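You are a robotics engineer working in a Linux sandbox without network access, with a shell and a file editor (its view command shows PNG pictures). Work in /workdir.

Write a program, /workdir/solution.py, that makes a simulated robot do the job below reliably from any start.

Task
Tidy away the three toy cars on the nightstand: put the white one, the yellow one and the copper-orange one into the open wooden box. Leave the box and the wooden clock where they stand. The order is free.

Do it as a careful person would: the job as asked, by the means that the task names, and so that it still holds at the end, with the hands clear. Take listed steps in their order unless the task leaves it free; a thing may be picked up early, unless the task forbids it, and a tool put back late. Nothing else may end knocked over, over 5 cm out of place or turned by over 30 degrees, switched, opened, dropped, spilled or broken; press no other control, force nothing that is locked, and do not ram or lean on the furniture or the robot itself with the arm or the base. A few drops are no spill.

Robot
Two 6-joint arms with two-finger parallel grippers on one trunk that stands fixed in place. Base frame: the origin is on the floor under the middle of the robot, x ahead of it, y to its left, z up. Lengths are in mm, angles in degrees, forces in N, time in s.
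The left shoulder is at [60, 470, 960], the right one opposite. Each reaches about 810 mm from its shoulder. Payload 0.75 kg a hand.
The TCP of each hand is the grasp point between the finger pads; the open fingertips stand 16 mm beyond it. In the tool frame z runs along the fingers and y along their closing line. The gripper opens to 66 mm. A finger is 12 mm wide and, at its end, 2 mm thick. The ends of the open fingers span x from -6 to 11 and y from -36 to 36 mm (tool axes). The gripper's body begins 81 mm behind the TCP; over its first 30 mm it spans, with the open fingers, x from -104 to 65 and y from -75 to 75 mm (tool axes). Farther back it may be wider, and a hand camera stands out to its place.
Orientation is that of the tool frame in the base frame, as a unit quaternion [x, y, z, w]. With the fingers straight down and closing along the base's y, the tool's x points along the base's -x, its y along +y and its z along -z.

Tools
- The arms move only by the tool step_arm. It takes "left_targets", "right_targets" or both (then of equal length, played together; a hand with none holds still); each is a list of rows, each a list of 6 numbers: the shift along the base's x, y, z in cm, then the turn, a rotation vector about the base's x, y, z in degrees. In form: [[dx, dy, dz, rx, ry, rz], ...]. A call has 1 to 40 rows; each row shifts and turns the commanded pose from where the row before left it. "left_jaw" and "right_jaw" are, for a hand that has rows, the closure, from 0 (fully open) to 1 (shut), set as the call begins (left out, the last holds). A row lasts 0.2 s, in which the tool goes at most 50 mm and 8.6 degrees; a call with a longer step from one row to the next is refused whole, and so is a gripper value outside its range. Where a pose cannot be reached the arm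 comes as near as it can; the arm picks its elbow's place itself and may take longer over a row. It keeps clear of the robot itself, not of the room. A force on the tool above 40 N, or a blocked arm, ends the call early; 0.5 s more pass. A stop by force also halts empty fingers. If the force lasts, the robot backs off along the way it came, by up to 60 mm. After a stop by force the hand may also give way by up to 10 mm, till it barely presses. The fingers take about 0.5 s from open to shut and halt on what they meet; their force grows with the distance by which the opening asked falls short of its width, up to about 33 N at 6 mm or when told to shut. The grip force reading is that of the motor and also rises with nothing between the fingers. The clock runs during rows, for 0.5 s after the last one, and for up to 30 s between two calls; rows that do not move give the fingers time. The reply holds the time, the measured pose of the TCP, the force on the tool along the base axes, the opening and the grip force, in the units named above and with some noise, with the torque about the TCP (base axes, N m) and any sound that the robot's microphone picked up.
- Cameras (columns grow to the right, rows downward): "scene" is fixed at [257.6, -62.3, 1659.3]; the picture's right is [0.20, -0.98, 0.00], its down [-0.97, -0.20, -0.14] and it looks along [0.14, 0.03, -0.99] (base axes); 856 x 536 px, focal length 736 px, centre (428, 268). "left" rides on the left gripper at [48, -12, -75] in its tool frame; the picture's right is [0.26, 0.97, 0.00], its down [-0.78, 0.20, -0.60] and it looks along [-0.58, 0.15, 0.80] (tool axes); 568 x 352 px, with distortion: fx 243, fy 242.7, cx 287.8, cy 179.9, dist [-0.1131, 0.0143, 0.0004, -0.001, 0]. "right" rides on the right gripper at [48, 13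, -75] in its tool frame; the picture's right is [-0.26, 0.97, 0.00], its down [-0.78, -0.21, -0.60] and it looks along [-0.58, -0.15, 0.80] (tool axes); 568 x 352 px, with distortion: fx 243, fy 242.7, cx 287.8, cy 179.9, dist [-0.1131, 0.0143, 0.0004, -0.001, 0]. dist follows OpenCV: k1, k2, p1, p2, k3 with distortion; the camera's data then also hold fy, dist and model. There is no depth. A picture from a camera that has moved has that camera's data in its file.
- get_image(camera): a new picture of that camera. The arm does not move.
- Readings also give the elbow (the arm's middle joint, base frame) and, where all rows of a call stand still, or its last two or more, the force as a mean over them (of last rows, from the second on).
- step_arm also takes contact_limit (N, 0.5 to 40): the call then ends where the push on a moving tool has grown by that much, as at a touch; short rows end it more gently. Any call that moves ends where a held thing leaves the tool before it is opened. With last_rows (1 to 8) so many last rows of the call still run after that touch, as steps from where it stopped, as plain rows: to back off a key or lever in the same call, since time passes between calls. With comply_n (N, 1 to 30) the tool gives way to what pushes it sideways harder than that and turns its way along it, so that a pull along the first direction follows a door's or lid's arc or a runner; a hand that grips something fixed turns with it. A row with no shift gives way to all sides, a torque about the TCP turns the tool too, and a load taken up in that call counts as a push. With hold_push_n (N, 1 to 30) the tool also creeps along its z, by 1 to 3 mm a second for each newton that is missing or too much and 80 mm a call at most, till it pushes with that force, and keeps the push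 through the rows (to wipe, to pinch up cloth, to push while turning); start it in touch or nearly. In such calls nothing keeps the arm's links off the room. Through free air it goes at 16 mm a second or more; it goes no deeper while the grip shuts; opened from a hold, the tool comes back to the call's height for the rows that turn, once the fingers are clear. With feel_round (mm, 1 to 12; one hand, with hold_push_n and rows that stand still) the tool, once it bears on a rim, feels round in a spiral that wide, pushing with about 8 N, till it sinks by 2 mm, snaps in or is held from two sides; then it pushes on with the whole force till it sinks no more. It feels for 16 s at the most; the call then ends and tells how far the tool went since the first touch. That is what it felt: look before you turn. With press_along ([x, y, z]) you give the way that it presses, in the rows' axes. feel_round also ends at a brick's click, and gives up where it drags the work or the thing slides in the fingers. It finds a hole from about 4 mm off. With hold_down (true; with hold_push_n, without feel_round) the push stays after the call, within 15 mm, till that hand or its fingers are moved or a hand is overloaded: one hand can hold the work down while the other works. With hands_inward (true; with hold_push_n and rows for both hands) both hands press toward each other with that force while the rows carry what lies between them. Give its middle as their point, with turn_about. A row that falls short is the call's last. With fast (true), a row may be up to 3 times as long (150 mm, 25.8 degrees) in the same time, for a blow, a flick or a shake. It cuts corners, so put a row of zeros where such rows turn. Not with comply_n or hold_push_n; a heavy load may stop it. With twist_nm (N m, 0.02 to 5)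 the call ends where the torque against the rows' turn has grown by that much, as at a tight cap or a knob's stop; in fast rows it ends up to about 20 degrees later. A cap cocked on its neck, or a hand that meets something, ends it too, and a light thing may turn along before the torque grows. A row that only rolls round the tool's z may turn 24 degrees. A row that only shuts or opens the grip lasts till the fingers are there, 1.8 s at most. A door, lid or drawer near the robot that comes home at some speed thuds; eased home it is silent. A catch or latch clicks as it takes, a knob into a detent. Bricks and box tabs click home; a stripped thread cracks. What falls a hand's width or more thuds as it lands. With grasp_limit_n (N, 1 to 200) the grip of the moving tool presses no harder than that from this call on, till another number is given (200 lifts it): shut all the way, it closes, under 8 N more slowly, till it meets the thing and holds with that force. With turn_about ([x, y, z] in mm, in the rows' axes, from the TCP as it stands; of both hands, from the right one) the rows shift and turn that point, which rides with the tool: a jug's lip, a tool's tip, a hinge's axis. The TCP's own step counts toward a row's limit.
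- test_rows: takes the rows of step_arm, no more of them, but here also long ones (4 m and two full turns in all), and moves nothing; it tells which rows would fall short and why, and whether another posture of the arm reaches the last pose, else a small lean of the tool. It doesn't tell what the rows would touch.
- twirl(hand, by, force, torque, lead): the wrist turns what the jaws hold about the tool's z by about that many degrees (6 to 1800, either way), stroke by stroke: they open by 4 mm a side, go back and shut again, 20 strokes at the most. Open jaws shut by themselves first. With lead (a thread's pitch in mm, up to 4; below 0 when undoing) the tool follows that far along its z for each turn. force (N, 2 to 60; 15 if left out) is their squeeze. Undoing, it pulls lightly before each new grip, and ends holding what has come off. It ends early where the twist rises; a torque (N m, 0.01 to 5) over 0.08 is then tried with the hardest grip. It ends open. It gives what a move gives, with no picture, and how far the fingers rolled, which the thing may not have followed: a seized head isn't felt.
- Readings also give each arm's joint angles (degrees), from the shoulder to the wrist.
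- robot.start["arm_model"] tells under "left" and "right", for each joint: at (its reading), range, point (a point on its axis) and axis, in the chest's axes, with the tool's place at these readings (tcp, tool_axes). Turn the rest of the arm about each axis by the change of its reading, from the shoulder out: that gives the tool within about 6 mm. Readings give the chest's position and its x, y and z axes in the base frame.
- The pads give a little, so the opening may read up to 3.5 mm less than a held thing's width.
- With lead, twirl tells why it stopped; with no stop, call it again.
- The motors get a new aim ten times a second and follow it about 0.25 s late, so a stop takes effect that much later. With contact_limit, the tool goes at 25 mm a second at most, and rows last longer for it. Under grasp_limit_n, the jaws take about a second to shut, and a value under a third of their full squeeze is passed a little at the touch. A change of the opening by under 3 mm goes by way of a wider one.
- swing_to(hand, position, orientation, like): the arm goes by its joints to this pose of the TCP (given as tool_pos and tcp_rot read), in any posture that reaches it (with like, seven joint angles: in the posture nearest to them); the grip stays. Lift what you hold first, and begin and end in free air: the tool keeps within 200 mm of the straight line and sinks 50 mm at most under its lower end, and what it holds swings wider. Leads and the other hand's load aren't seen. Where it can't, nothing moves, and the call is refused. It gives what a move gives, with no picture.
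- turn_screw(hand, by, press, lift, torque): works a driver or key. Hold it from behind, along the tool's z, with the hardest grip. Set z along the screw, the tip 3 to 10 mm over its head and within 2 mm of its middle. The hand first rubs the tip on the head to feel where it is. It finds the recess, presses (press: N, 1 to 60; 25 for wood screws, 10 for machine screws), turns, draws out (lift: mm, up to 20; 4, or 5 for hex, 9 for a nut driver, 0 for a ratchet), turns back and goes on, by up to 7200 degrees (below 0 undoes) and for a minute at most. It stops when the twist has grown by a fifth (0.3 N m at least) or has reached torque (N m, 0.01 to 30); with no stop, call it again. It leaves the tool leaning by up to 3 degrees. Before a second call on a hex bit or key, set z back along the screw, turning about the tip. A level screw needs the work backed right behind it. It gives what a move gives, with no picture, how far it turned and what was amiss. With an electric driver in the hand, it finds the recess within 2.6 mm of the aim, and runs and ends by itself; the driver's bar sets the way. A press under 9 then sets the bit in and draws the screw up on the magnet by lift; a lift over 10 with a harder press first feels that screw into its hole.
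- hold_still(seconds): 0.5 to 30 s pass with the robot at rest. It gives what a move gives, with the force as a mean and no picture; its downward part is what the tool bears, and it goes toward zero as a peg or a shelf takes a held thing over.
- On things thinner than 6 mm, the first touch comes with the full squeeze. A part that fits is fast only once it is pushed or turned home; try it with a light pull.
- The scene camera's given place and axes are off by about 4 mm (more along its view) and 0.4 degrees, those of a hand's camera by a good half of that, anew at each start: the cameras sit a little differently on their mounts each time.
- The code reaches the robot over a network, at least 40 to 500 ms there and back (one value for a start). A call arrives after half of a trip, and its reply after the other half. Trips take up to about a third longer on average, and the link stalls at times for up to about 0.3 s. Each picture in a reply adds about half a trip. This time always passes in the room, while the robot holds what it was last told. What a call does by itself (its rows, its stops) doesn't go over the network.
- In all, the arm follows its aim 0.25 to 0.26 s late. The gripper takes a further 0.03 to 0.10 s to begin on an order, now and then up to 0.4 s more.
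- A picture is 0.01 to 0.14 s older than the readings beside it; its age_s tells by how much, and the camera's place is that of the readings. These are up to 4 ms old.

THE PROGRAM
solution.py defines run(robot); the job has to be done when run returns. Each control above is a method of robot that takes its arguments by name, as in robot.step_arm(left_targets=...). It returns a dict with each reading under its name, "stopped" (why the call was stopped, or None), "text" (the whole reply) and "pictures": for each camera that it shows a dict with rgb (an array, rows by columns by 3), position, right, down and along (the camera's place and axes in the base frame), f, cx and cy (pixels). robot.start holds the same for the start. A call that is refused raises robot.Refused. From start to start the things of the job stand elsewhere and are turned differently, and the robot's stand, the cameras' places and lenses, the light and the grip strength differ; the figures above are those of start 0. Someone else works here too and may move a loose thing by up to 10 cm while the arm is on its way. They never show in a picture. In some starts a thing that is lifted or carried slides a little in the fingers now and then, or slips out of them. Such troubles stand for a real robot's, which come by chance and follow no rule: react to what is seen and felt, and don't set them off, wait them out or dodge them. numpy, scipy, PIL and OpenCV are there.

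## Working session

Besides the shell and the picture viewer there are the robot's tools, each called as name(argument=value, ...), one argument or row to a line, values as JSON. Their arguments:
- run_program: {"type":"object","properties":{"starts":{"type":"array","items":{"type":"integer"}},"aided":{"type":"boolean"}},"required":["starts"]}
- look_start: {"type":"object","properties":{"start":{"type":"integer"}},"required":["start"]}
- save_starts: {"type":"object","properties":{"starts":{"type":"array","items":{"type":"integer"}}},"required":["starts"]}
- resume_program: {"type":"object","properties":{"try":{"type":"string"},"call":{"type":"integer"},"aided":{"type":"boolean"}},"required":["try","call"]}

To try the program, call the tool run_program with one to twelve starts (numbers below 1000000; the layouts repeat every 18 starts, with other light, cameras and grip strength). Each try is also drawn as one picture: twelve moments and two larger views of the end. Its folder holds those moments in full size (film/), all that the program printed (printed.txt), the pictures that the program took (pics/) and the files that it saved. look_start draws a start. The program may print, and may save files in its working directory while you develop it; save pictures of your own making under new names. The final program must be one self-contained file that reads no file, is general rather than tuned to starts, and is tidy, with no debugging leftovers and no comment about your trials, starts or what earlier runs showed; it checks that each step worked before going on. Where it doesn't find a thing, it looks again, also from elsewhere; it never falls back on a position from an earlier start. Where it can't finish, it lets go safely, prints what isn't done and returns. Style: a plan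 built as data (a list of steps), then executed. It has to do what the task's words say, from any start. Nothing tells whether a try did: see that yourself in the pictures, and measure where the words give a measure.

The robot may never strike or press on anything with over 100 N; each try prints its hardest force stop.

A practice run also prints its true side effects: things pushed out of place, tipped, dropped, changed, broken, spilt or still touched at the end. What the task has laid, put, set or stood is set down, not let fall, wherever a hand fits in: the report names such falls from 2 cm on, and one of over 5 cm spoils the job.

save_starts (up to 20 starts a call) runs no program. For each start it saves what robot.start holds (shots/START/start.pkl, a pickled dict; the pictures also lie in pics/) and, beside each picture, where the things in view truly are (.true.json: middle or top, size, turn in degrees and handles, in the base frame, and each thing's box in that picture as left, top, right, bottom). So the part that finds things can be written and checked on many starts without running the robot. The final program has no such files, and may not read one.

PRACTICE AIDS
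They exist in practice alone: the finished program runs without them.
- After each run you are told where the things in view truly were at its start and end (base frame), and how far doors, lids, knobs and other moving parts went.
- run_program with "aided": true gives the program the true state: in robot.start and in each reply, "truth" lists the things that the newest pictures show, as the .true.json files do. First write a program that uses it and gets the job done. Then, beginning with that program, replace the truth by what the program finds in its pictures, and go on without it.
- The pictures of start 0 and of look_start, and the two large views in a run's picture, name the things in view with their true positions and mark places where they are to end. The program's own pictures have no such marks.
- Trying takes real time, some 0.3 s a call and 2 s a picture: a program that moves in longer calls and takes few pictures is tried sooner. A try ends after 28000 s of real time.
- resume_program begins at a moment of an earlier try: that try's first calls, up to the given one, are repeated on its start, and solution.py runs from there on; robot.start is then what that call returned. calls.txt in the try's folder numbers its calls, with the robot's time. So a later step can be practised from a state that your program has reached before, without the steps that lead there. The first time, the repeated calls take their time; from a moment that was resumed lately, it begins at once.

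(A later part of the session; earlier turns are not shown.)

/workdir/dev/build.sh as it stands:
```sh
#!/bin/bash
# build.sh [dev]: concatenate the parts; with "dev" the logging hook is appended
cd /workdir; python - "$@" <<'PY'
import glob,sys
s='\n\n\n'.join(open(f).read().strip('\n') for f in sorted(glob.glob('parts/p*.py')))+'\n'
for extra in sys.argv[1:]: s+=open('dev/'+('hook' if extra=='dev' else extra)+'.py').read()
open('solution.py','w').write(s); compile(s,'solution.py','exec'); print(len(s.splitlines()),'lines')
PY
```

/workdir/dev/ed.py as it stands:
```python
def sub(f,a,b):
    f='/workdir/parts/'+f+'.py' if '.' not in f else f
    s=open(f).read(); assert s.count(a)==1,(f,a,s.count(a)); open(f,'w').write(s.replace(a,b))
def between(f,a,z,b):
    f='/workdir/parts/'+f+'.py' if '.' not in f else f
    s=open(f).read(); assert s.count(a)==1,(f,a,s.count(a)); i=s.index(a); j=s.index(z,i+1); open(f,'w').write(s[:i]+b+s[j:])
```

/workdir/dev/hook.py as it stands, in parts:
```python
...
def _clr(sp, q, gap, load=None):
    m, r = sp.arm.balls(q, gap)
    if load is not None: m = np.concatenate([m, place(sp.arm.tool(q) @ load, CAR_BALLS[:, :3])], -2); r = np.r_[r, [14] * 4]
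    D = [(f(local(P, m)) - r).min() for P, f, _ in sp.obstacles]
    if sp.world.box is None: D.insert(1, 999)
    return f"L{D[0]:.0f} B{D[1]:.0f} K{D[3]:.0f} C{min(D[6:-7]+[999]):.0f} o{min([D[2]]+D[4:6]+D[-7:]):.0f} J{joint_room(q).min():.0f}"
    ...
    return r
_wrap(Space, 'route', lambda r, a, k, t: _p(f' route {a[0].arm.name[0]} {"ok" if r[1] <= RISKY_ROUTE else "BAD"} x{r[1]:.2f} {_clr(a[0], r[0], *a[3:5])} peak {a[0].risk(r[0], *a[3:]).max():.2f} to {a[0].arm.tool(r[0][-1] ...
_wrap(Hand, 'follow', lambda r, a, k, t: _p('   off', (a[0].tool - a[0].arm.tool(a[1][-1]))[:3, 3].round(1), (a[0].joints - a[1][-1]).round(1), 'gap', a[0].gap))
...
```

run_program(
  starts=[220,226,232],
  aided=true,
)

```text
start 220: the program ran to its end; ended at 26 s after 8 calls; force stops 0; side effects: none; picture: runs/025_start220/film.png
truly, at the start (base frame, mm): toy car middle [314.0, -33.0, 703.0], turned 154.0 degrees; wooden box middle [497.0, -205.0, 724.0], turned 81.0 degrees; toy car middle [492.0, 70.0, 703.0], turned -175.0 degrees; toy car middle [361.0, -384.0, 703.0], turned -79.0 degrees; cage pendant middle [470.0, -130.0, 1248.0], turned -90.0 degrees; wooden clock middle [616.0, -401.0, 791.0], turned -90.0 degrees; front wheel middle [295.0, -24.0, 697.0], turned to 0.0 degrees (shut 0.0, open 360.0); rear wheel middle [333.0, -42.0, 697.0], turned to 0.0 degrees (shut 0.0, open 360.0); rear wheel middle [357.0, -363.0, 697.0], turned to 0.0 degrees (shut 0.0, open 360.0); front wheel middle [365.0, -405.0, 697.0], turned to 0.0 degrees (shut 0.0, open 360.0); front wheel middle [471.0, 68.0, 697.0], turned to -0.0 degrees (shut 0.0, open 360.0); rear wheel middle [513.0, 72.0, 697.0], turned to -0.0 degrees (shut 0.0, open 360.0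)
truly, at the end (base frame, mm): toy car middle [314.0, -33.0, 703.0], turned 154.0 degrees; wooden box middle [497.0, -205.0, 724.0], turned 81.0 degrees; toy car middle [492.0, 70.0, 703.0], turned -175.0 degrees; toy car middle [361.0, -384.0, 703.0], turned -79.0 degrees; front wheel middle [365.0, -405.0, 697.0], turned to 0.0 degrees (shut 0.0, open 360.0); rear wheel middle [357.0, -363.0, 697.0], turned to 0.0 degrees (shut 0.0, open 360.0); wooden clock middle [616.0, -401.0, 791.0], turned -90.0 degrees
truly, parts that move: front wheel turns from 0 (shut) to 360 (open) degrees: 0 at the start, 0 to 0 on the way, 0 at the end; rear wheel turns from 0 (shut) to 360 (open) degrees: 0 at the start, 0 to 0 on the way, 0 at the end; rear wheel turns from 0 (shut) to 360 (open) degrees: 0 at the start, 0 to 0 on the way, 0 at the end; front wheel turns from 0 (shut) to 360 (open) degrees: 0 at the start, 0 to 0 on the way, 0 at the end; front wheel turns from 0 (shut) to 360 (open) degrees: -0 at the start, -0 to -0 on the way, -0 at the end; rear wheel turns from 0 (shut) to 360 (open) degrees: -0 at the start, -0 to -0 on the way, -0 at the end; rear wheel turns from 0 (shut) to 360 (open) degrees: 0 at the start, 0 to 0 on the way, 0 at the end; front wheel turns from 0 (shut) to 360 (open) degrees: 0 at the start, 0 to 0 on the way, 0 at the end
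 last):
  File "solution.py", line 1905, in run
    _run(_Robot(robot))
    ~~~~^^^^^^^^^^^^^^^
  File "solution.py", line 1802, in run
    plan = next_plan(job)
  File "solution.py", line 1762, in next_plan
    return (search_plan(job) if job.missing else []) or move_plan(job) or second_chance
                                                        ~~~~~~~~~^^^^^
  File "solution.py", line 1738, in move_plan
    move = choose_move(job)
  File "solution.py", line 1920, in choose_move
    m = cheapest(job, ms)
  File "solution.py", line 1714, in cheapest
    move.cost += route_cost(job, move)
                 ~~~~~~~~~~^^^^^^^^^^^
  File "solution.py", line 1704, in route_cost
    risks = [job.space(hand).route(hand.aim, standoff, move.hold.gap)[1]]
             ~~~~~~~~~~~~~~~~~~~~~^^^^^^^^^^^^^^^^^^^^^^^^^^^^^^^^^^^
  File "solution.py", line 1848, in w
    t = _tm.time(); r = fn(*a, **k); after(r, a, k, _tm.time() - t); return r
                                     ~~~~~^^^^^^^^^^^^^^^^^^^^^^^^^
  File "solution.py", line 1872, in <lambda>
    _wrap(Space, 'route', lambda r, a, k, t: _p(f' route {a[0].arm.name[0]} {"ok" if r[1] <= RISKY_ROUTE else "BAD"} x{r[1]:.2f} {_clr(a[0], r[0], a[3], a[4])} peak {a[0].risk(r[0], *a[3:]).max():.2f} to {a[0].arm.tool(r[0][-1])[:3,3].round()}'))
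                                                                                                                                                         ~^^^
IndexError: tuple index out of range

start 226: the program ran to its end; ended at 22 s after 7 calls; force stops 0; side effects: none; picture: runs/025_start226/film.png
truly, at the start (base frame, mm): toy car middle [329.0, 24.0, 703.0], turned -108.0 degrees; wooden box middle [344.0, -190.0, 724.0], turned 0.0 degrees; toy car middle [457.0, 41.0, 703.0], turned -38.0 degrees; toy car middle [479.0, -284.0, 703.0], turned 36.0 degrees; wooden clock middle [570.0, -372.0, 791.0], turned -90.0 degrees; rear wheel middle [462.0, -297.0, 697.0], turned to 0.0 degrees (shut 0.0, open 360.0); front wheel middle [496.0, -272.0, 697.0], turned to 0.0 degrees (shut 0.0, open 360.0); rear wheel middle [335.0, 44.0, 697.0], turned to 0.0 degrees (shut 0.0, open 360.0); front wheel middle [323.0, 4.0, 697.0], turned to 0.0 degrees (shut 0.0, open 360.0); rear wheel middle [440.0, 54.0, 697.0], turned to -0.0 degrees (shut 0.0, open 360.0); front wheel middle [474.0, 28.0, 697.0], turned to -0.0 degrees (shut 0.0, open 360.0); cage pendant middle [470.0, -130.0, 1248.0], turned -90.0 degrees; top nightstand drawer middle [417.0, -179.0, 523.0], slid to -0.0 (shut 0.0, open 250.0)
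truly, at the end (base frame, mm): toy car middle [329.0, 24.0, 703.0], turned -108.0 degrees; wooden box middle [344.0, -190.0, 724.0], turned 0.0 degrees; toy car middle [457.0, 41.0, 703.0], turned -38.0 degrees; toy car middle [479.0, -284.0, 703.0], turned 36.0 degrees; wooden clock middle [570.0, -372.0, 791.0], turned -90.0 degrees; rear wheel middle [462.0, -297.0, 697.0], turned to 0.0 degrees (shut 0.0, open 360.0); front wheel middle [496.0, -272.0, 697.0], turned to 0.0 degrees (shut 0.0, open 360.0); rear wheel middle [335.0, 44.0, 697.0], turned to 0.0 degrees (shut 0.0, open 360.0)
truly, parts that move: rear wheel turns from 0 (shut) to 360 (open) degrees: 0 at the start, 0 to 0 on the way, 0 at the end; front wheel turns from 0 (shut) to 360 (open) degrees: 0 at the start, 0 to 0 on the way, 0 at the end; rear wheel turns from 0 (shut) to 360 (open) degrees: 0 at the start, 0 to 0 on the way, 0 at the end; front wheel turns from 0 (shut) to 360 (open) degrees: 0 at the start, 0 to 0 on the way, 0 at the end; rear wheel turns from 0 (shut) to 360 (open) degrees: -0 at the start, -0 to -0 on the way, -0 at the end; front wheel turns from 0 (shut) to 360 (open) degrees: -0 at the start, -0 to -0 on the way, -0 at the end; top nightstand drawer slides from 0 (shut) to 250 (open) mm: -0 at the start, -0 to -0 on the way, -0 at the end; front wheel turns from 0 (shut) to 360 (open) degrees: 0 at the start, 0 to 0 on the way, 0 at the end
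 last):
  File "solution.py", line 1905, in run
    _run(_Robot(robot))
    ~~~~^^^^^^^^^^^^^^^
  File "solution.py", line 1802, in run
    plan = next_plan(job)
  File "solution.py", line 1762, in next_plan
    return (search_plan(job) if job.missing else []) or move_plan(job) or second_chance
                                                        ~~~~~~~~~^^^^^
  File "solution.py", line 1738, in move_plan
    move = choose_move(job)
  File "solution.py", line 1920, in choose_move
    m = cheapest(job, ms)
  File "solution.py", line 1714, in cheapest
    move.cost += route_cost(job, move)
                 ~~~~~~~~~~^^^^^^^^^^^
  File "solution.py", line 1704, in route_cost
    risks = [job.space(hand).route(hand.aim, standoff, move.hold.gap)[1]]
             ~~~~~~~~~~~~~~~~~~~~~^^^^^^^^^^^^^^^^^^^^^^^^^^^^^^^^^^^
  File "solution.py", line 1848, in w
    t = _tm.time(); r = fn(*a, **k); after(r, a, k, _tm.time() - t); return r
                                     ~~~~~^^^^^^^^^^^^^^^^^^^^^^^^^
  File "solution.py", line 1872, in <lambda>
    _wrap(Space, 'route', lambda r, a, k, t: _p(f' route {a[0].arm.name[0]} {"ok" if r[1] <= RISKY_ROUTE else "BAD"} x{r[1]:.2f} {_clr(a[0], r[0], a[3], a[4])} peak {a[0].risk(r[0], *a[3:]).max():.2f} to {a[0].arm.tool(r[0][-1])[:3,3].round()}'))
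                                                                                                                                                         ~^^^
IndexError: tuple index out of range

start 232: the program ran to its end; ended at 25 s after 8 calls; force stops 0; side effects: none; picture: runs/025_start232/film.png
truly, at the start (base frame, mm): toy car middle [361.0, 68.0, 703.0], turned -122.0 degrees; wooden box middle [424.0, -164.0, 724.0], turned 5.0 degrees; toy car middle [498.0, 45.0, 703.0], turned 6.0 degrees; toy car middle [455.0, -346.0, 703.0], turned -41.0 degrees; cage pendant middle [470.0, -130.0, 1248.0], turned -90.0 degrees; front wheel middle [350.0, 50.0, 697.0], turned to 0.0 degrees (shut 0.0, open 360.0); rear wheel middle [372.0, 86.0, 697.0], turned to 0.0 degrees (shut 0.0, open 360.0); front wheel middle [519.0, 47.0, 697.0], turned to -0.0 degrees (shut 0.0, open 360.0)
truly, at the end (base frame, mm): toy car middle [361.0, 68.0, 703.0], turned -122.0 degrees; wooden box middle [424.0, -164.0, 724.0], turned 5.0 degrees; toy car middle [498.0, 45.0, 703.0], turned 6.0 degrees; toy car middle [455.0, -346.0, 703.0], turned -41.0 degrees; front wheel middle [471.0, -360.0, 697.0], turned to 0.0 degrees (shut 0.0, open 360.0); rear wheel middle [439.0, -332.0, 697.0], turned to 0.0 degrees (shut 0.0, open 360.0); wooden clock middle [575.0, -372.0, 791.0], turned -90.0 degrees; rear wheel middle [372.0, 86.0, 697.0], turned to 0.0 degrees (shut 0.0, open 360.0); front wheel middle [350.0, 50.0, 697.0], turned to 0.0 degrees (shut 0.0, open 360.0)
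truly, parts that move: front wheel turns from 0 (shut) to 360 (open) degrees: 0 at the start, 0 to 0 on the way, 0 at the end; rear wheel turns from 0 (shut) to 360 (open) degrees: 0 at the start, 0 to 0 on the way, 0 at the end; front wheel turns from 0 (shut) to 360 (open) degrees: -0 at the start, -0 to -0 on the way, -0 at the end; front wheel turns from 0 (shut) to 360 (open) degrees: 0 at the start, 0 to 0 on the way, 0 at the end; front wheel turns from 0 (shut) to 360 (open) degrees: 0 at the start, 0 to 0 on the way, 0 at the end; rear wheel turns from 0 (shut) to 360 (open) degrees: 0 at the start, 0 to 0 on the way, 0 at the end; rear wheel turns from 0 (shut) to 360 (open) degrees: 0 at the start, 0 to 0 on the way, 0 at the end
 last):
  File "solution.py", line 1905, in run
    _run(_Robot(robot))
    ~~~~^^^^^^^^^^^^^^^
  File "solution.py", line 1802, in run
    plan = next_plan(job)
  File "solution.py", line 1762, in next_plan
    return (search_plan(job) if job.missing else []) or move_plan(job) or second_chance
                                                        ~~~~~~~~~^^^^^
  File "solution.py", line 1738, in move_plan
    move = choose_move(job)
  File "solution.py", line 1920, in choose_move
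    m = cheapest(job, ms)
  File "solution.py", line 1714, in cheapest
    move.cost += route_cost(job, move)
                 ~~~~~~~~~~^^^^^^^^^^^
  File "solution.py", line 1704, in route_cost
    risks = [job.space(hand).route(hand.aim, standoff, move.hold.gap)[1]]
             ~~~~~~~~~~~~~~~~~~~~~^^^^^^^^^^^^^^^^^^^^^^^^^^^^^^^^^^^
  File "solution.py", line 1848, in w
    t = _tm.time(); r = fn(*a, **k); after(r, a, k, _tm.time() - t); return r
                                     ~~~~~^^^^^^^^^^^^^^^^^^^^^^^^^
  File "solution.py", line 1872, in <lambda>
    _wrap(Space, 'route', lambda r, a, k, t: _p(f' route {a[0].arm.name[0]} {"ok" if r[1] <= RISKY_ROUTE else "BAD"} x{r[1]:.2f} {_clr(a[0], r[0], a[3], a[4])} peak {a[0].risk(r[0], *a[3:]).max():.2f} to {a[0].arm.tool(r[0][-1])[:3,3].round()}'))
                                                                                                                                                         ~^^^
IndexError: tuple index out of range
```

```bash
cd /workdir/dev; python - <<'E'
from ed import *
sub('hook.py','{_clr(a[0], r[0], a[3], a[4])}','{_clr(a[0], r[0], *a[3:5])}')
E
./build.sh dev forcetow; grep -n "TOW_COST, TOO_COSTLY =" ../solution.py; grep -n "_clr(a\[0\]" ../solution.py | cut -c1-160
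```

```text
1923 lines
929:RELAY_COST, TOW_COST, TOO_COSTLY = 0.15, 0.3, 5.0
1872:_wrap(Space, 'route', lambda r, a, k, t: _p(f' route {a[0].arm.name[0]} {"ok" if r[1] <= RISKY_ROUTE else "BAD"} x{r[1]:.2f} {_clr(a[0], r[0], *a[3:5])} pe
```

run_program(
  starts=[220,226],
  aided=true,
)

```text
start 220: the program ran to its end; ended at 590 s after 249 calls; force stops 0; side effects: none; picture: runs/026_start220/film.png
truly, at the start (base frame, mm): toy car middle [314.0, -33.0, 703.0], turned 154.0 degrees; wooden box middle [497.0, -205.0, 724.0], turned 81.0 degrees; toy car middle [492.0, 70.0, 703.0], turned -175.0 degrees; toy car middle [361.0, -384.0, 703.0], turned -79.0 degrees; cage pendant middle [470.0, -130.0, 1248.0], turned -90.0 degrees; wooden clock middle [616.0, -401.0, 791.0], turned -90.0 degrees; front wheel middle [295.0, -24.0, 697.0], turned to 0.0 degrees (shut 0.0, open 360.0); rear wheel middle [333.0, -42.0, 697.0], turned to 0.0 degrees (shut 0.0, open 360.0); rear wheel middle [357.0, -363.0, 697.0], turned to 0.0 degrees (shut 0.0, open 360.0); front wheel middle [365.0, -405.0, 697.0], turned to 0.0 degrees (shut 0.0, open 360.0); front wheel middle [471.0, 68.0, 697.0], turned to -0.0 degrees (shut 0.0, open 360.0); rear wheel middle [513.0, 72.0, 697.0], turned to -0.0 degrees (shut 0.0, open 360.0)
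truly, at the end (base frame, mm): toy car middle [376.0, -73.0, 703.0], turned 155.0 degrees; wooden box middle [497.0, -205.0, 724.0], turned 81.0 degrees; toy car middle [410.0, -33.0, 703.0], turned 164.0 degrees; toy car middle [453.0, -346.0, 703.0], turned -115.0 degrees; front wheel middle [444.0, -365.0, 697.0], turned to 24.7 degrees (shut 0.0, open 360.0); rear wheel middle [462.0, -327.0, 697.0], turned to -179.4 degrees (shut 0.0, open 360.0); wooden clock middle [616.0, -401.0, 791.0], turned -90.0 degrees
truly, parts that move: front wheel turns from 0 (shut) to 360 (open) degrees: 0 at the start, 0 to 0 on the way, 0 at the end; rear wheel turns from 0 (shut) to 360 (open) degrees: 0 at the start, 0 to 0 on the way, 0 at the end; rear wheel turns from 0 (shut) to 360 (open) degrees: 0 at the start, 0 to 0 on the way, 0 at the end; front wheel turns from 0 (shut) to 360 (open) degrees: 0 at the start, 0 to 0 on the way, 0 at the end; front wheel turns from 0 (shut) to 360 (open) degrees: -0 at the start, -0 to -0 on the way, -0 at the end; rear wheel turns from 0 (shut) to 360 (open) degrees: -0 at the start, -0 to -0 on the way, -0 at the end; rear wheel turns from 0 (shut) to 360 (open) degrees: 0 at the start, -228 to 0 on the way, -179.4 at the end; front wheel turns from 0 (shut) to 360 (open) degrees: 0 at the start, -21.6 to 117.2 on the way, 24.7 at the end
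Trouble: the right hand did not get hold of the yellow car
Not done. Cars not seen in the box: white, yellow, copper.

start 226: the program ran to its end; ended at 576 s after 231 calls; force stops 0; side effects: none; picture: runs/026_start226/film.png
truly, at the start (base frame, mm): toy car middle [329.0, 24.0, 703.0], turned -108.0 degrees; wooden box middle [344.0, -190.0, 724.0], turned 0.0 degrees; toy car middle [457.0, 41.0, 703.0], turned -38.0 degrees; toy car middle [479.0, -284.0, 703.0], turned 36.0 degrees; wooden clock middle [570.0, -372.0, 791.0], turned -90.0 degrees; rear wheel middle [462.0, -297.0, 697.0], turned to 0.0 degrees (shut 0.0, open 360.0); front wheel middle [496.0, -272.0, 697.0], turned to 0.0 degrees (shut 0.0, open 360.0); rear wheel middle [335.0, 44.0, 697.0], turned to 0.0 degrees (shut 0.0, open 360.0); front wheel middle [323.0, 4.0, 697.0], turned to 0.0 degrees (shut 0.0, open 360.0); rear wheel middle [440.0, 54.0, 697.0], turned to -0.0 degrees (shut 0.0, open 360.0); front wheel middle [474.0, 28.0, 697.0], turned to -0.0 degrees (shut 0.0, open 360.0); cage pendant middle [470.0, -130.0, 1248.0], turned -90.0 degrees; top nightstand drawer middle [417.0, -179.0, 523.0], slid to -0.0 (shut 0.0, open 250.0)
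truly, at the end (base frame, mm): toy car middle [355.0, -22.0, 703.0], turned -105.0 degrees; wooden box middle [344.0, -190.0, 724.0], turned 0.0 degrees; toy car middle [503.0, 69.0, 703.0], turned -30.0 degrees; toy car middle [479.0, -284.0, 703.0], turned 36.0 degrees; wooden clock middle [570.0, -372.0, 791.0], turned -90.0 degrees; rear wheel middle [462.0, -297.0, 697.0], turned to 0.0 degrees (shut 0.0, open 360.0); front wheel middle [496.0, -272.0, 697.0], turned to 0.0 degrees (shut 0.0, open 360.0); rear wheel middle [485.0, 80.0, 697.0], turned to 73.9 degrees (shut 0.0, open 360.0)
truly, parts that move: rear wheel turns from 0 (shut) to 360 (open) degrees: 0 at the start, 0 to 0 on the way, 0 at the end; front wheel turns from 0 (shut) to 360 (open) degrees: 0 at the start, 0 to 0 on the way, 0 at the end; rear wheel turns from 0 (shut) to 360 (open) degrees: 0 at the start, 0 to 0 on the way, 0 at the end; front wheel turns from 0 (shut) to 360 (open) degrees: 0 at the start, 0 to 0 on the way, 0 at the end; rear wheel turns from 0 (shut) to 360 (open) degrees: -0 at the start, -0 to -0 on the way, -0 at the end; front wheel turns from 0 (shut) to 360 (open) degrees: -0 at the start, -0 to -0 on the way, -0 at the end; top nightstand drawer slides from 0 (shut) to 250 (open) mm: -0 at the start, -0 to -0 on the way, -0 at the end; front wheel turns from 0 (shut) to 360 (open) degrees: 0 at the start, 0 to 0 on the way, 0 at the end
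Trouble: the white car is not where it should be
Trouble: the right hand did not get hold of the white car
Not done. Cars not seen in the box: white, yellow, copper.
```

```bash
cd /workdir && ls && wc -l parts/*.py && grep "TOW\|shut\|PRINT\|sighted\|touch" runs/026_start220/trace.txt | cut -c1-220 | head -80
```

```text
dev
parts
pics
runs
shots
solution.py
start0
  157 parts/p1.py
  113 parts/p2.py
  140 parts/p3.py
  357 parts/p4.py
  392 parts/p5.py
  643 parts/p6.py
 1802 total
[  8   22s   67r] TOW (62, 0, 35, 15, 35) yellow right 0.33 over 0.0 tilt -30.0 skew -35 roll -15 (372,-388,701|-80) -> (459,-339,701|-115)
[ 11   58s   95r]  sighted (371,-387,699|-79) err(10,-3|-0) in tool [-10.3 -11.8  78.9]
[ 13   62s  103r]  sighted (371,-387,699|-80) err(10,-3|-1) in tool [-2.6 -0.9 39.9]
[ 21   71s  113r]    touch True z 713.2 3.1/8 2.9/8 2.9/9 1.4/14 0.4/24 -0.5/-6
[ 22   73s  115r]    shut 0.0 -> 23.4 [ 0.6 -0.1  0.6]
[ 29   85s  135r]    touch True z 715.3 2.2/10 0.5/14 -0.5/-7
[ 33   91s  143r]  sighted (466,-336,701|-116) err(12,-2|-0) in tool [ 1.8  7.  81.3]
[ 36   98s  183r] TOW (58, 16, 15, 10, 35) yellow right 0.40 over -16 tilt 30.0 skew 15 roll -10 (465,-337,701|-117) -> (446,-336,701|78)
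[ 41  139s  221r]  sighted (466,-335,699|-117) err(12,-1|-1) in tool [12.5  4.5 66.3]
[ 43  143s  228r]  sighted (465,-336,700|-116) err(11,-2|-0) in tool [16.1  5.2 26.7]
[ 55  156s  243r]    touch True z 714.4 2.8/10 3.7/9 1.8/15 -0.3/17 -0.1/-1 -0.1/-5 0.5/-9 -0.2/-12 -0.3/-13 -0.9/-10
[ 56  157s  245r]    shut 0.0 -> 22.5 [1.3 0.9 2.7]
[ 62  165s  255r]    touch True z 724.6 0.5/18 -0.5/-7 -0.2/-9
[ 66  171s  263r]  sighted (447,-335,701|-103) err(11,-3|-1) in tool [21.   2.8 76.9]
[ 69  177s  301r] TOW (48, 25, 15, 10, 35) yellow right 0.33 over -25 tilt -30.0 skew -15 roll 10 (447,-333,701|-101) -> (430,-333,701|-116)
[ 74  219s  337r]  sighted (447,-334,700|-102) err(11,-2|-0) in tool [18.  -7.9 82.7]
[ 76  222s  345r]  sighted (447,-333,700|-102) err(11,-1|-0) in tool [22.6 -6.  46.3]
[ 89  236s  359r]    touch True z 710.1 3.5/11 2.8/11 3.8/9 2.7/9 1.6/14 -0.1/24 -0.1/-1 0.1/-6 0.0/-10 -0.4/-13 -1.4/-13
[ 90  238s  361r]    shut 0.0 -> 0.0 [0.9 0.  1.6]
[ 90  238s  361r] PRINT Trouble: the right hand did not get hold of the yellow car
[ 95  251s  406r] TOW (62, 0, 25, 10, 30) copper left 0.42 over 0.0 tilt 25.0 skew -25 roll 10 (506,66,701|-175) -> (419,19,701|-33)
[ 99  287s  437r]  sighted (508,66,699|-178) err(16,-4|-3) in tool [-2.4 -1.8 75.3]
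[101  291s  444r]  sighted (506,66,700|-178) err(14,-4|-3) in tool [ 3.5 -2.  36.2]
[114  305s  458r]    touch True z 716.0 3.2/7 3.3/8 2.0/8 0.1/11 -0.3/-6 0.0/-7 0.0/-7 -0.2/-6 0.0/-7 0.1/-7 -1.0/-10
[115  306s  460r]    shut 0.0 -> 26.3 [-0.4 -0.5  1.1]
[129  323s  484r]    touch True z 716.6 3.8/6 3.0/8 0.8/11 -0.1/12 0.0/-7 -0.1/-7 0.0/-10 0.1/-9 -0.1/-10 -0.3/-11 -0.5/-12
[133  328s  492r]  sighted (428,15,699|137) err(15,-4|-2) in tool [-1.8  0.4 89. ]
[136  336s  529r] TOW (58, 16, 25, 5, 40) copper left 0.39 over 16 tilt -35.0 skew 25 roll -5 (426,14,701|139) -> (424,20,701|159)
[142  378s  566r]  sighted (427,14,704|138) err(14,-5|-1) in tool [-7.5 -6.1 66.5]
[144  382s  574r]  sighted (426,14,703|138) err(13,-5|-1) in tool [-14.7  -4.8  27.3]
[157  396s  589r]    touch True z 713.9 2.8/9 2.8/7 3.9/9 0.2/12 0.1/14 0.0/-9 -0.1/-8 0.0/-8 -0.1/-10 0.0/-11 -0.7/-10
[158  398s  591r]    shut 0.0 -> 20.1 [ 0.9 -1.   3.7]
[171  411s  612r]    touch True z 717.9 5.7/8 2.1/10 0.0/12 0.1/-9 0.0/-10 0.1/-10 0.0/-11 0.0/-11 -0.2/-11 -0.4/-12 -0.9/-12
[175  417s  620r]  sighted (417,26,702|174) err(14,-4|-1) in tool [-32.6  -2.2  67.4]
[178  425s  660r] TOW (48, 25, 5, 5, 40) copper right 0.43 over -25 tilt 35.0 skew 5 roll 5 (416,26,701|176) -> (424,-36,701|-11)
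[183  466s  697r]  sighted (419,27,698|175) err(16,-3|0) in tool [17.8  9.5 58.7]
[185  471s  704r]  sighted (418,26,700|175) err(15,-4|-0) in tool [22.9  2.6 17.8]
[195  482s  715r]    touch True z 710.7 4.2/9 2.3/9 2.8/10 -0.2/10 -0.1/-3 -0.1/-4 -0.2/-3 -0.7/-8
[196  484s  717r]    shut 0.0 -> 29.3 [-0.2  0.1  0.1]
[209  499s  738r]    touch True z 711.0 4.5/8 2.2/9 -0.1/12 -0.2/-8 0.0/-7 0.0/-9 0.3/-11 0.0/-10 -0.2/-12 -0.4/-10
[213  505s  747r]  sighted (424,-37,700|164) err(14,-4|-0) in tool [27.2 -1.5 63.6]
[217  516s  787r] TOW (62, 0, 35, 5, 30) yellow right 0.44 over 0.0 tilt -25.0 skew -35 roll -5 (455,-318,701|-81) -> (462,-345,701|-117)
[221  550s  812r]  sighted (453,-316,700|-80) err(10,-3|0) in tool [ 0.9 -2.2 72.6]
[223  555s  821r]  sighted (454,-315,698|-80) err(11,-2|0) in tool [ 0.2  1.4 36.5]
[233  567s  832r]    touch True z 706.2 2.8/9 3.2/8 3.1/8 3.3/9 0.6/15 0.4/22 -0.3/-2 -0.3/-6
[234  568s  834r]    shut 0.0 -> 26.7 [0.5 0.1 0.6]
[243  578s  847r]    touch True z 707.4 4.2/8 1.7/10 0.3/14 0.0/-7 -0.1/-9 -0.3/-8 -0.5/-12
[247  585s  856r]  sighted (463,-349,699|-115) err(10,-3|0) in tool [-4.4  2.5 75. ]
[249  590s  878r] PRINT Not done. Cars not seen in the box: white, yellow, copper.
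```

```bash
cd /workdir && cat parts/p5.py
```

```text
# ---------------------------------------------------------------- keeping clear

LAMP_OUTLINE = np.array([(0, 1005), (97, 1005), (158, 1148), (37, 1450)], float)        # radius, z
WALL = (shift(STAND[0] + 510), np.array([500.0, 3000.0, 3000.0]))                       # in the nightstand's axes
BEDPOST = (shift(130, -STAND[1] - 185), np.array([70.0, 80.0, 3000.0]))
CAR_BALLS = combinations((-23, -8, 8, 23), [0], [0], [CAR[1]])
MM_PER_DEGREE = np.array([8.0, 8.0, 6.0, 2.5, 3.5, 1.2])
RISKY_ROUTE, RISKY_LANDING = 0.8, 2.4        # the greatest risks that are taken
CALM_ROUTE = 0.25                            # a route with less risk needs no second thought


def lamp_distance(points):
    radius, height = length(points[..., :2]), points[..., 2]
    squared, inside = np.inf, True
    for (r, z), (dr, dz) in zip(LAMP_OUTLINE.tolist(), np.diff(LAMP_OUTLINE, axis=0).tolist()):
        along = np.clip(((radius - r) * dr + (height - z) * dz) / (dr * dr + dz * dz), 0, 1)
        squared = np.minimum(squared, (radius - r - along * dr) ** 2 + (height - z - along * dz) ** 2)
        inside = inside & ((radius - r) * dz < (height - z) * dr)
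    return np.where(inside, -1, 1) * np.sqrt(squared)


def box_distance(points):
    """Signed distance from the walls of the box."""
    beside = block_distance(points, BOX - BOX_WALL / 2)
    return block_distance(np.stack([beside, points[..., 2]], -1), (BOX_WALL / 2, BOX_HEIGHT))


def detour(postures, others):
    """About how many mm the arm sweeps between postures."""
    return length((postures - others) * MM_PER_DEGREE)


def spline_matrix(samples):
    """Turns ten knots into so many samples of a smooth curve from the first knot to the last."""
    return BSpline(np.clip(np.arange(-3, 11), 0, 7), np.eye(10), 3)(np.linspace(0, 7, samples))


class Space:
    """The room as one arm has to mind it. A risk is near 0 in free air and about 1 at a touch.

    Each obstacle is a pose, a signed distance in its axes, and the mm over which its risk fades.
    """

    def __init__(self, world, arm, other_arm_balls, without=None, failures=()):
        self.world, self.arm, self.failures = world, arm, failures
        back_strip = world.stand @ shift(STAND[0] - 70), (70, STAND[1], 2 * CLOCK[2])
        blocks = [(shift(*arm.drift) @ DESK[0], DESK[1], 8)]
        blocks += [(*(back_strip if world.clock is None else (world.clock, CLOCK)), 9)]
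        blocks += [(world.stand @ pose, half, 10) for pose, half in (WALL, BEDPOST)]
        blocks += [(pose, CAR, 3) for name, pose in world.cars.items() if name != without]
        self.obstacles = [(world.lamp, lamp_distance, 11)] + [(world.box, box_distance, 5)] * (world.box is not None)
        self.obstacles += [(pose, partial(block_distance, half=half), fade) for pose, half, fade in blocks]
        balls = [*zip(*other_arm_balls), *[(arm.shoulder + height * UP, 78) for height in (-70, 15)]]
        self.obstacles += [(shift(*middle), lambda points, radius=radius: length(points) - radius, 10)
                           for middle, radius in balls]

    def ball_risk(self, middles, radii, airborne, caution=1.0):
        """The risk of sets of balls; the airborne ones among them have to clear the ground as well."""
        def square(distance, fade):
            return np.exp(np.clip(2 * (radii - distance) / (fade * caution), -30, 60)).sum(-1)

        squares = square(np.where(airborne, middles[..., 2] - self.world.ground(middles), np.inf), 6)
        centres = middles.mean(-2)
        extent = (length(middles - centres[..., None, :]) + radii).max(-1)
        for pose, distance, fade in self.obstacles:
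            near = distance(local(pose, centres)) < extent + 6 * fade * caution
            squares[near] += square(distance(local(pose, middles[near])), fade)
        return np.sqrt(squares)

    def risk(self, joints, gap, load=None, landing=False, caution=1.0):
        """The risk of postures. Load is the pose of a held car in the tool's axes; it is best kept level
        and over the nightstand.
        """
        forearm, tool = self.arm.links(joints)
        hand = hand_balls(gap)
        parts = [(tool, hand[:FINGER_BALLS], not landing), (tool, hand[FINGER_BALLS:], True),
                 (forearm, FOREARM_BALLS, True)]
        risk = np.exp(np.minimum(-1.8 - joint_room(joints), 30))
        if load is not None:
            parts.append((tool @ load, CAR_BALLS, not landing))
            risk += 0.2 * expit(block_distance(local(self.world.stand, tool[..., :3, 3]), STAND) / 15)
            risk += 0.25 * (tool @ load)[..., 2, 0] ** 2
        return risk + np.sqrt(sum(self.ball_risk(place(pose, balls[:, :3]), balls[:, 3], airborne, caution) ** 2
                                  for pose, balls, airborne in parts))

    def rate(self, stages, gap, loads=None):
        """The greatest risk along each of many short moves near the ground, given as poses for each stage.

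        A move counts as riskier if its first stage is near a posture that has failed.
        """
        joints = self.arm.joints(np.array(stages)).reshape(len(stages), -1, 6)
        risks = np.where(joint_room(joints).min(0) > 0, 0.0, np.inf)
        for stage in joints:
            left = np.flatnonzero(np.isfinite(risks))
            for some in np.array_split(left, 1 + len(left) // 1000):
                load = loads[some] if np.ndim(loads) == 3 else loads
                risks[some] = np.maximum(risks[some], self.risk(stage[some], gap, load, landing=True))
            risks[risks > RISKY_LANDING] = np.inf
        for failure in self.failures:
            risks += 0.25 * np.exp(-(detour(joints[0], failure) / 60) ** 2)
        return risks.reshape(stages[0].shape[:-2])

    def raised(self, tools, height, lean):
        """The tool higher up, and leaning so that the wrist comes down toward the shoulder."""
        x, y, z = np.moveaxis(tools[..., :3, 3], -1, 0)
        bearing = np.degrees(np.arctan2(y - self.arm.shoulder[1], x - self.arm.shoulder[0]))
        return standing(x, y, z + height, bearing) @ turn(1, -lean) @ turn(2, -bearing) @ shift(-x, -y, -z) @ tools

    def seeds(self, start, goal):
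        """Rough ways between two postures as ten knots each: straight, or by raised and drawn-in postures."""
        def via(joints, height, lean):
            found = self.arm.joints(self.raised(self.arm.tool(joints), height, lean))
            return np.clip(joints + wrap(found - joints), JOINT_LOW, JOINT_HIGH)

        ways = [(0, 0), (50, 10), (90, 10), (90, 30), (-90, 20)]
        seeds = [np.linspace(start, goal, 10)]
        for first, second, drawn_in in product(ways, ways, (0, 1)):
            ends = via(start, *first), via(goal, *second)
            middle = np.mean(ends, 0) + drawn_in * np.array([0, -20, 25, 0, 0, 0])
            corners = np.column_stack([start, ends[0], middle, ends[1], goal])
            seeds.append(np.column_stack([np.interp(range(10), (0, 2, 4.5, 7, 9), joint) for joint in corners]))
        return np.array(seeds)

    def route(self, start, goal, gap, load=None, landing=False):
        """The clearest smooth path of postures, and its greatest risk beyond what its ends bring with them."""
        def toll(joints):
            return np.log1p(self.risk(joints, gap, load, landing, caution=1.4))

        def cost(free, span):
            knots = np.vstack([start * MM_PER_DEGREE, free.reshape(-1, 6), goal * MM_PER_DEGREE])
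            tolls = toll((spline @ knots + probes) / MM_PER_DEGREE)
            steps, stiffness = np.diff(knots, axis=0), 0.03 * (len(knots) - 1) / span
            slope = span * spline.T @ ((tolls[1:] - tolls[0]).T / 0.05) / len(spline)
            slope = slope[1:-1] - 2 * stiffness * np.diff(steps, axis=0)
            return span * tolls[0].mean() + stiffness * (steps ** 2).sum(), slope.ravel()

        spline, probes, seeds = spline_matrix(40), 0.05 * np.eye(7, 6, -1)[:, None], self.seeds(start, goal)
        spans, found = detour(seeds[:, 1:], seeds[:, :-1]).sum(1) + 20, []
        for index in np.argsort(spans * (toll(spline @ seeds).mean(1) + 0.03))[[0, 2, 6, 14]]:
            fit = minimize(cost, (seeds[index, 1:-1] * MM_PER_DEGREE).ravel(), (spans[index],), "L-BFGS-B", jac=True,
                           options={"maxfun": 70})
            path = spline_matrix(160) @ np.vstack([start, fit.x.reshape(-1, 6) / MM_PER_DEGREE, goal])
            risks = self.risk(path, gap, load, landing)
            given = np.max([risks[end] * np.clip(1.5 - detour(path, path[end]) / 50, 0, 1) for end in (0, -1)], 0)
            found.append((path, np.sqrt(max(risks ** 2 - given ** 2).clip(0))))
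            if found[-1][1] < CALM_ROUTE:
                break
        return min(found, key=lambda entry: entry[1])


# ---------------------------------------------------------------- choosing where to take and leave a car

GRIP_POINT = 8.0                             # where on the fingers a car is held, as z of the tool
PICK_GAP, REST_GAP, RELEASE_GAP = 50.0, 33.0, 39.0
LIFT = 20.0                                  # the hand rises so far after taking or leaving a car
STANDOFF = 60.0                              # the hand looks at a car from this far back
HOVER = 85.0                                 # and at the box from this far above the set-down
TILTS = np.arange(-50.0, 51.0, 5.0)
BEST_TILT = -10.0                            # the hand's camera looks down the more steeply, the lower the tilt
RELAY_COST, TOW_COST, TOO_COSTLY = 0.15, 0.3, 5.0
DETOUR_COST = 0.0003                         # for each mm that a held car is carried


@dataclass
class Hold:
    """A way to take a car: the gap of the open fingers, and how far the car's middle lies ahead of them."""
    gap: float
    overhang: float = 0.0


FIRM = Hold(PICK_GAP)                        # by the doors, to be lifted; the pinches are only good for towing
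PINCHES = [Hold(62), Hold(58, -16), Hold(58, 16), Hold(48, -25), Hold(48, 25)]


def gripping(points, yaw, tilt, roll, gap):
    """Poses of the tool whose fingers straddle these points of the ground, the lowest tip touching it."""
    lean = turn(2, yaw) @ turn(0, roll) @ turn(1, -tilt) @ FINGERS_DOWN @ shift(0, 0, -GRIP_POINT)
    lowest = place(lean, combinations((-6, 6), (-gap / 2, gap / 2), [FINGER_TIP]))[..., 2].min(-1)
    return shift(points[..., 0], points[..., 1], points[..., 2] - lowest) @ lean


def load_at(tilt):
    """The pose, in the tool's axes, of a car that was gripped at this tilt."""
    return inverse(gripping(np.zeros(3), 0.0, tilt, 0.0, 0.0)) @ shift(0, 0, CAR[2])


def tilt_and_offset(load):
    """The tilt at which a held car is level, and how it is slid and turned from where load_at has it."""
    tilt = np.degrees(np.arctan(-load[2, 0] / load[0, 0]))
    offset = inverse(load_at(tilt)) @ load
    return tilt, standing(offset[0, 3], 0, 0, wrap(yaw_of(offset), 180))


def footing(cars):
    """The points of the ground under cars at these poses."""
    return cars[..., :3, 3] - CAR[2] * UP


def pitch_cost(degrees):
    """The cost of setting a car down with one end so much lower than the other."""
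    return 0.03 * (degrees / 10) ** 2 + 0.01 * (degrees / 10) ** 4


def approach_cost(space, tools, tilt, gap=PICK_GAP):
    stages = [tools @ shift(0, 0, -back) for back in (0, STANDOFF / 2, STANDOFF)] + [shift(0, 0, LIFT) @ tools]
    return space.rate(stages, gap) + 0.06 * ((tilt - BEST_TILT) / 45) ** 2


def awkwardness(hold, tilt, skew, roll):
    """The cost of fingers that are askew to a car or lean to its side.

    A pinch needs no more than room beside the car, and fingertips that shut below its hood and short of its end.
    """
    if hold is FIRM:
        return 0.1 * (skew / 15) ** 2 + 0.6 * (skew / 30) ** 4 + 0.2 * (roll / 10) ** 2 + 0.3 * (roll / 15) ** 4
    tilt, skew, roll = (np.radians(np.abs(angle)) for angle in (tilt, skew, roll))
    beside = hold.gap / 2 * np.cos(skew) * np.cos(roll) - CAR[1] - (7 + 6 * np.tan(tilt)) * np.sin(skew)
    below = (12 if hold.overhang else 15) - (hold.gap / 2 + CAR[1]) * np.sin(roll)
    short = CAR[0] + 6 - abs(hold.overhang) - CAR[1] * np.tan(skew)
    return 2.4 * np.exp(-beside / 2.5) + 2.4 * np.exp(-below / 2) + 1.2 * np.exp(-short / 5)


def grips(space, car, hold):
    """Poses of the tool that take this car, the tilt of each, and their costs."""
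    tilts, flip, skew, roll = combinations(TILTS, (0, 180), np.arange(-40, 41, 5), np.arange(-20, 21, 5)).T
    awkward = awkwardness(hold, tilts, skew, roll)
    tilts, flip, skew, roll, awkward = (values[awkward < 2] for values in (tilts, flip, skew, roll, awkward))
    points = footing(car @ turn(2, flip) @ shift(-hold.overhang))
    tools = gripping(points, yaw_of(car) + flip + skew, tilts, roll, hold.gap)
    return tools, tilts, approach_cost(space, tools, tilts, hold.gap) + awkward


def unlike(postures, costs, count):
    """The indices of the cheapest postures, no two of which are near each other."""
    costs, chosen = costs.copy(), []
    while len(chosen) < count and costs.min() < TOO_COSTLY:
        chosen.append(costs.argmin())
        costs[detour(postures, postures[chosen[-1]]) < 120] = np.inf
    return chosen


@dataclass
class Rests:
    """Ways to set a car down: where it will stand, the tool there and above it, its tilt, and the cost."""
    spots: np.ndarray
    tools: np.ndarray
    hovers: np.ndarray
    tilts: np.ndarray
    costs: np.ndarray

    def __getitem__(self, which):
        return Rests(*(values[which] for values in vars(self).values()))

    def costs_after(self, tilt):
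        """The costs for a car that was gripped at this tilt, or at each of several."""
        return self.costs + pitch_cost(self.tilts - np.asarray(tilt)[..., None])


def rests_in_box(space, offset):
    """Ways to set a car down in the box: a random search that keeps the best one of each kind."""
    def rated(rows):
        x, y, yaw, tilt, roll, lean = rows.T
        spots = space.world.box @ standing(x, y, BOX_FLOOR + CAR[2], yaw)
        tools = gripping(footing(spots @ inverse(offset)), yaw_of(spots) - yaw_of(offset), tilt, roll, REST_GAP)
        stages = [space.raised(tools, HOVER * part, lean * part ** 1.5) for part in (0.05, 1, 0.35, 0.7)]
        costs = space.rate(stages, REST_GAP, load_at(tilt) @ offset) + 1.5 * pitch_cost(roll) + 0.02 * (lean / 30) ** 2
        return Rests(spots, tools, stages[1], tilt, costs)

    low, high = np.array([-42, -85, -180, -50, -22, -10]), np.array([42, 85, 180, 50, 22, 45])
    random = np.random.default_rng(0)
    rows = random.uniform(0.8 * low, 0.8 * high, (12000, 6)) * (1, 1, 1.25, 1.25, 1, 1)
    for spread in (1.0, 0.7, 0.5, 0.3, 0.0):
        rests = rated(rows)
        order = np.argsort(rests.costs)[:np.isfinite(rests.costs).sum()]
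        kept = order[np.sort(np.unique(rows[order, :4] // (20, 14, 20, 25), axis=0, return_index=True)[1])[:700]]
        varied = np.repeat(rows[kept], 5, 0) + spread * random.normal(0, (7, 9, 12, 8, 7, 10), (5 * len(kept), 6))
        varied[:, 2] = wrap(varied[:, 2])
        rows = np.vstack([rows[kept], np.clip(varied, low, high)])
    return rests[kept]


def crowding(spots, later, to_come):
    """For each spot in the box: what it adds to the cost of the cars to come, which have the later rests."""
    later = later[np.argsort(later.costs)[:400]]
    if not to_come or not len(spots) or not len(later.spots):
        return 0.0
    outline = np.vstack([combinations((-36, -18, 0, 18, 36), (-14, 14), [0]), combinations((-9, 9), (-24, 24), [0])])
    points = place(later.spots, outline)

    def costs_beside(cars):
        gaps = np.array([block_distance(local(car, points), CAR[:2]).min(-1) for car in cars])
        return later.costs + np.where(gaps > 0, 1.5 * np.exp(-np.abs(gaps) / 3), 9.0)

    costs = costs_beside(spots)
    if to_come > 1:
        second = np.argsort(costs, axis=1)[:, :48:3]
        third = np.maximum(costs[:, None], costs_beside(later.spots)[second]).min(-1)
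        costs = np.take_along_axis(costs, second, 1) + third
    return costs.min(1) - costs.min()


def box_rests(spaces, to_come, offset=np.eye(4)):
    """For each hand, ways to set a car down in the box, with the cost of the room that it takes."""
    options = {hand: rests_in_box(space, offset) for hand, space in spaces.items()}
    joined = Rests(*map(np.concatenate, zip(*(vars(rests).values() for rests in options.values()))))
    joined.costs = joined.costs + crowding(joined.spots, joined, to_come)
    owners = np.repeat(list(options), [len(rests.costs) for rests in options.values()])
    return {hand: joined[owners == hand] for hand in options}


def relay_rests(spaces, in_box):
    """For each hand, ways to set a car down on the nightstand, at the cost of boxing it from there."""
    some_space = next(iter(spaces.values()))
    world = some_space.world
    points = world.on_stand(25, -45)
    spots = world.parked(points[~world.in_box(points)][:, None], np.arange(0, 180, 20)).reshape(-1, 4, 4)
    spots = spots[some_space.ball_risk(place(spots, CAR_BALLS[:, :3]), CAR_BALLS[:, 3], False, 2.0) < 0.15]
    some_tilts = TILTS[::2]
    spots = np.tile(np.array([spots, spots @ turn(2, 180)]), (len(some_tilts), 1, 1, 1, 1))
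    tilts = np.broadcast_to(some_tilts[:, None, None], spots.shape[:3])
    tools = gripping(footing(spots), yaw_of(spots), tilts, 0.0, PICK_GAP)
    costs = {hand: approach_cost(space, tools, tilts) for hand, space in spaces.items()}
    choices = [in_box]
    for _ in range(2):
        onward = np.min([costs[hand] + rests.costs_after(some_tilts).min(1, initial=np.inf)[:, None, None]
                         for choice in choices for hand, rests in choice.items()], (0, 1, 2))
        totals = {hand: costs[hand] + onward + RELAY_COST for hand in spaces}
        choices.append({hand: Rests(spots, tools, tools @ shift(0, 0, -STANDOFF), tilts, total)[np.isfinite(total)]
                        for hand, total in totals.items()})
    return choices[-1]


@dataclass
class Move:
    """One car taken by one hand and set down in the box or, to be taken again, on the nightstand."""
    cost: float
    car: str
    hand: str
    tilt: float
    grip: np.ndarray
    rest: Rests
    hold: Hold


def cost_of(move):
    return np.inf if move is None else move.cost


def carries(space, car, choices):
    """A few unlike moves that lift a car and carry it to one of each choice of rests."""
    arm = space.arm
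    tools, tilts, costs = grips(space, space.world.cars[car], FIRM)
    postures, moves = arm.joints(tools), []
    for rests in choices:
        onward = rests.costs_after(TILTS).min(1, initial=np.inf)[np.searchsorted(TILTS, tilts)]
        for take in unlike(postures, costs + onward, 3):
            totals = costs[take] + rests.costs_after(tilts[take])
            leave = np.argmin(totals + DETOUR_COST * detour(arm.joints(rests.hovers), postures[take]))
            moves.append(Move(totals[leave], car, arm.name, tilts[take], tools[take], rests[leave], FIRM))
    return moves


def towing(tools, loads, spots):
    """Poses of the tool, stage by stage, that draw a held car just above the ground to a spot."""
    cars = tools @ loads
    way, turned = (spots - cars)[..., :3, 3] * (1, 1, 0), wrap(yaw_of(spots) - yaw_of(cars), 180)
    about_car = shift(*-cars[..., :3, 3].T) @ tools
    return [standing(*(cars[..., :3, 3] + part * way + 7 * UP).T, part * turned) @ about_car
            for part in np.linspace(0, 1, 7)]


def best_tow(space, car, hold, tool, tilt, cost):
    """The cheapest move that begins with this pinch and tows the car nearer, to where it can be held firmly."""
    world, load = space.world, load_at(tilt) @ shift(hold.overhang)
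    x, y, turned = np.random.default_rng(0).uniform(-1, 1, (3, 1200)) * [[90], [90], [50]]
    spots = world.parked((shift(x, y) @ tool @ load)[:, :3, 3], yaw_of(tool @ load) + turned)
    stages = towing(tool, load, spots)
    hovers = stages[-1] @ shift(0, 0, -STANDOFF)
    costs = cost + TOW_COST + space.rate([*stages, hovers], REST_GAP, load) + 0.1 * (turned / 50) ** 2
    costs += approach_cost(space, gripping(footing(spots), yaw_of(spots), tilt, 0.0, PICK_GAP), tilt)
    costs += 0.002 * (length(spots[:, :3, 3] - space.arm.shoulder) - 620).clip(0)
    costs += np.exp(3 + block_distance(local(world.stand, spots[:, :3, 3]), STAND) / 10)
    rest = Rests(spots, stages[-1], hovers, np.full(len(spots), tilt), costs)[costs.argmin()]
    return Move(rest.costs, car, space.arm.name, tilt, tool, rest, hold)


def tows(space, car, onward):
    """A few unlike moves that tow a car; onward is what it will cost to set it down in the box."""
    options = [(hold, tools[take], tilts[take], costs[take] + onward) for hold in PINCHES
               for tools, tilts, costs in [grips(space, space.world.cars[car], hold)]
               for take in unlike(space.arm.joints(tools), costs, 3)]
    return [best_tow(space, car, *option) for option in sorted(options, key=lambda option: option[-1])[:6]]
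```

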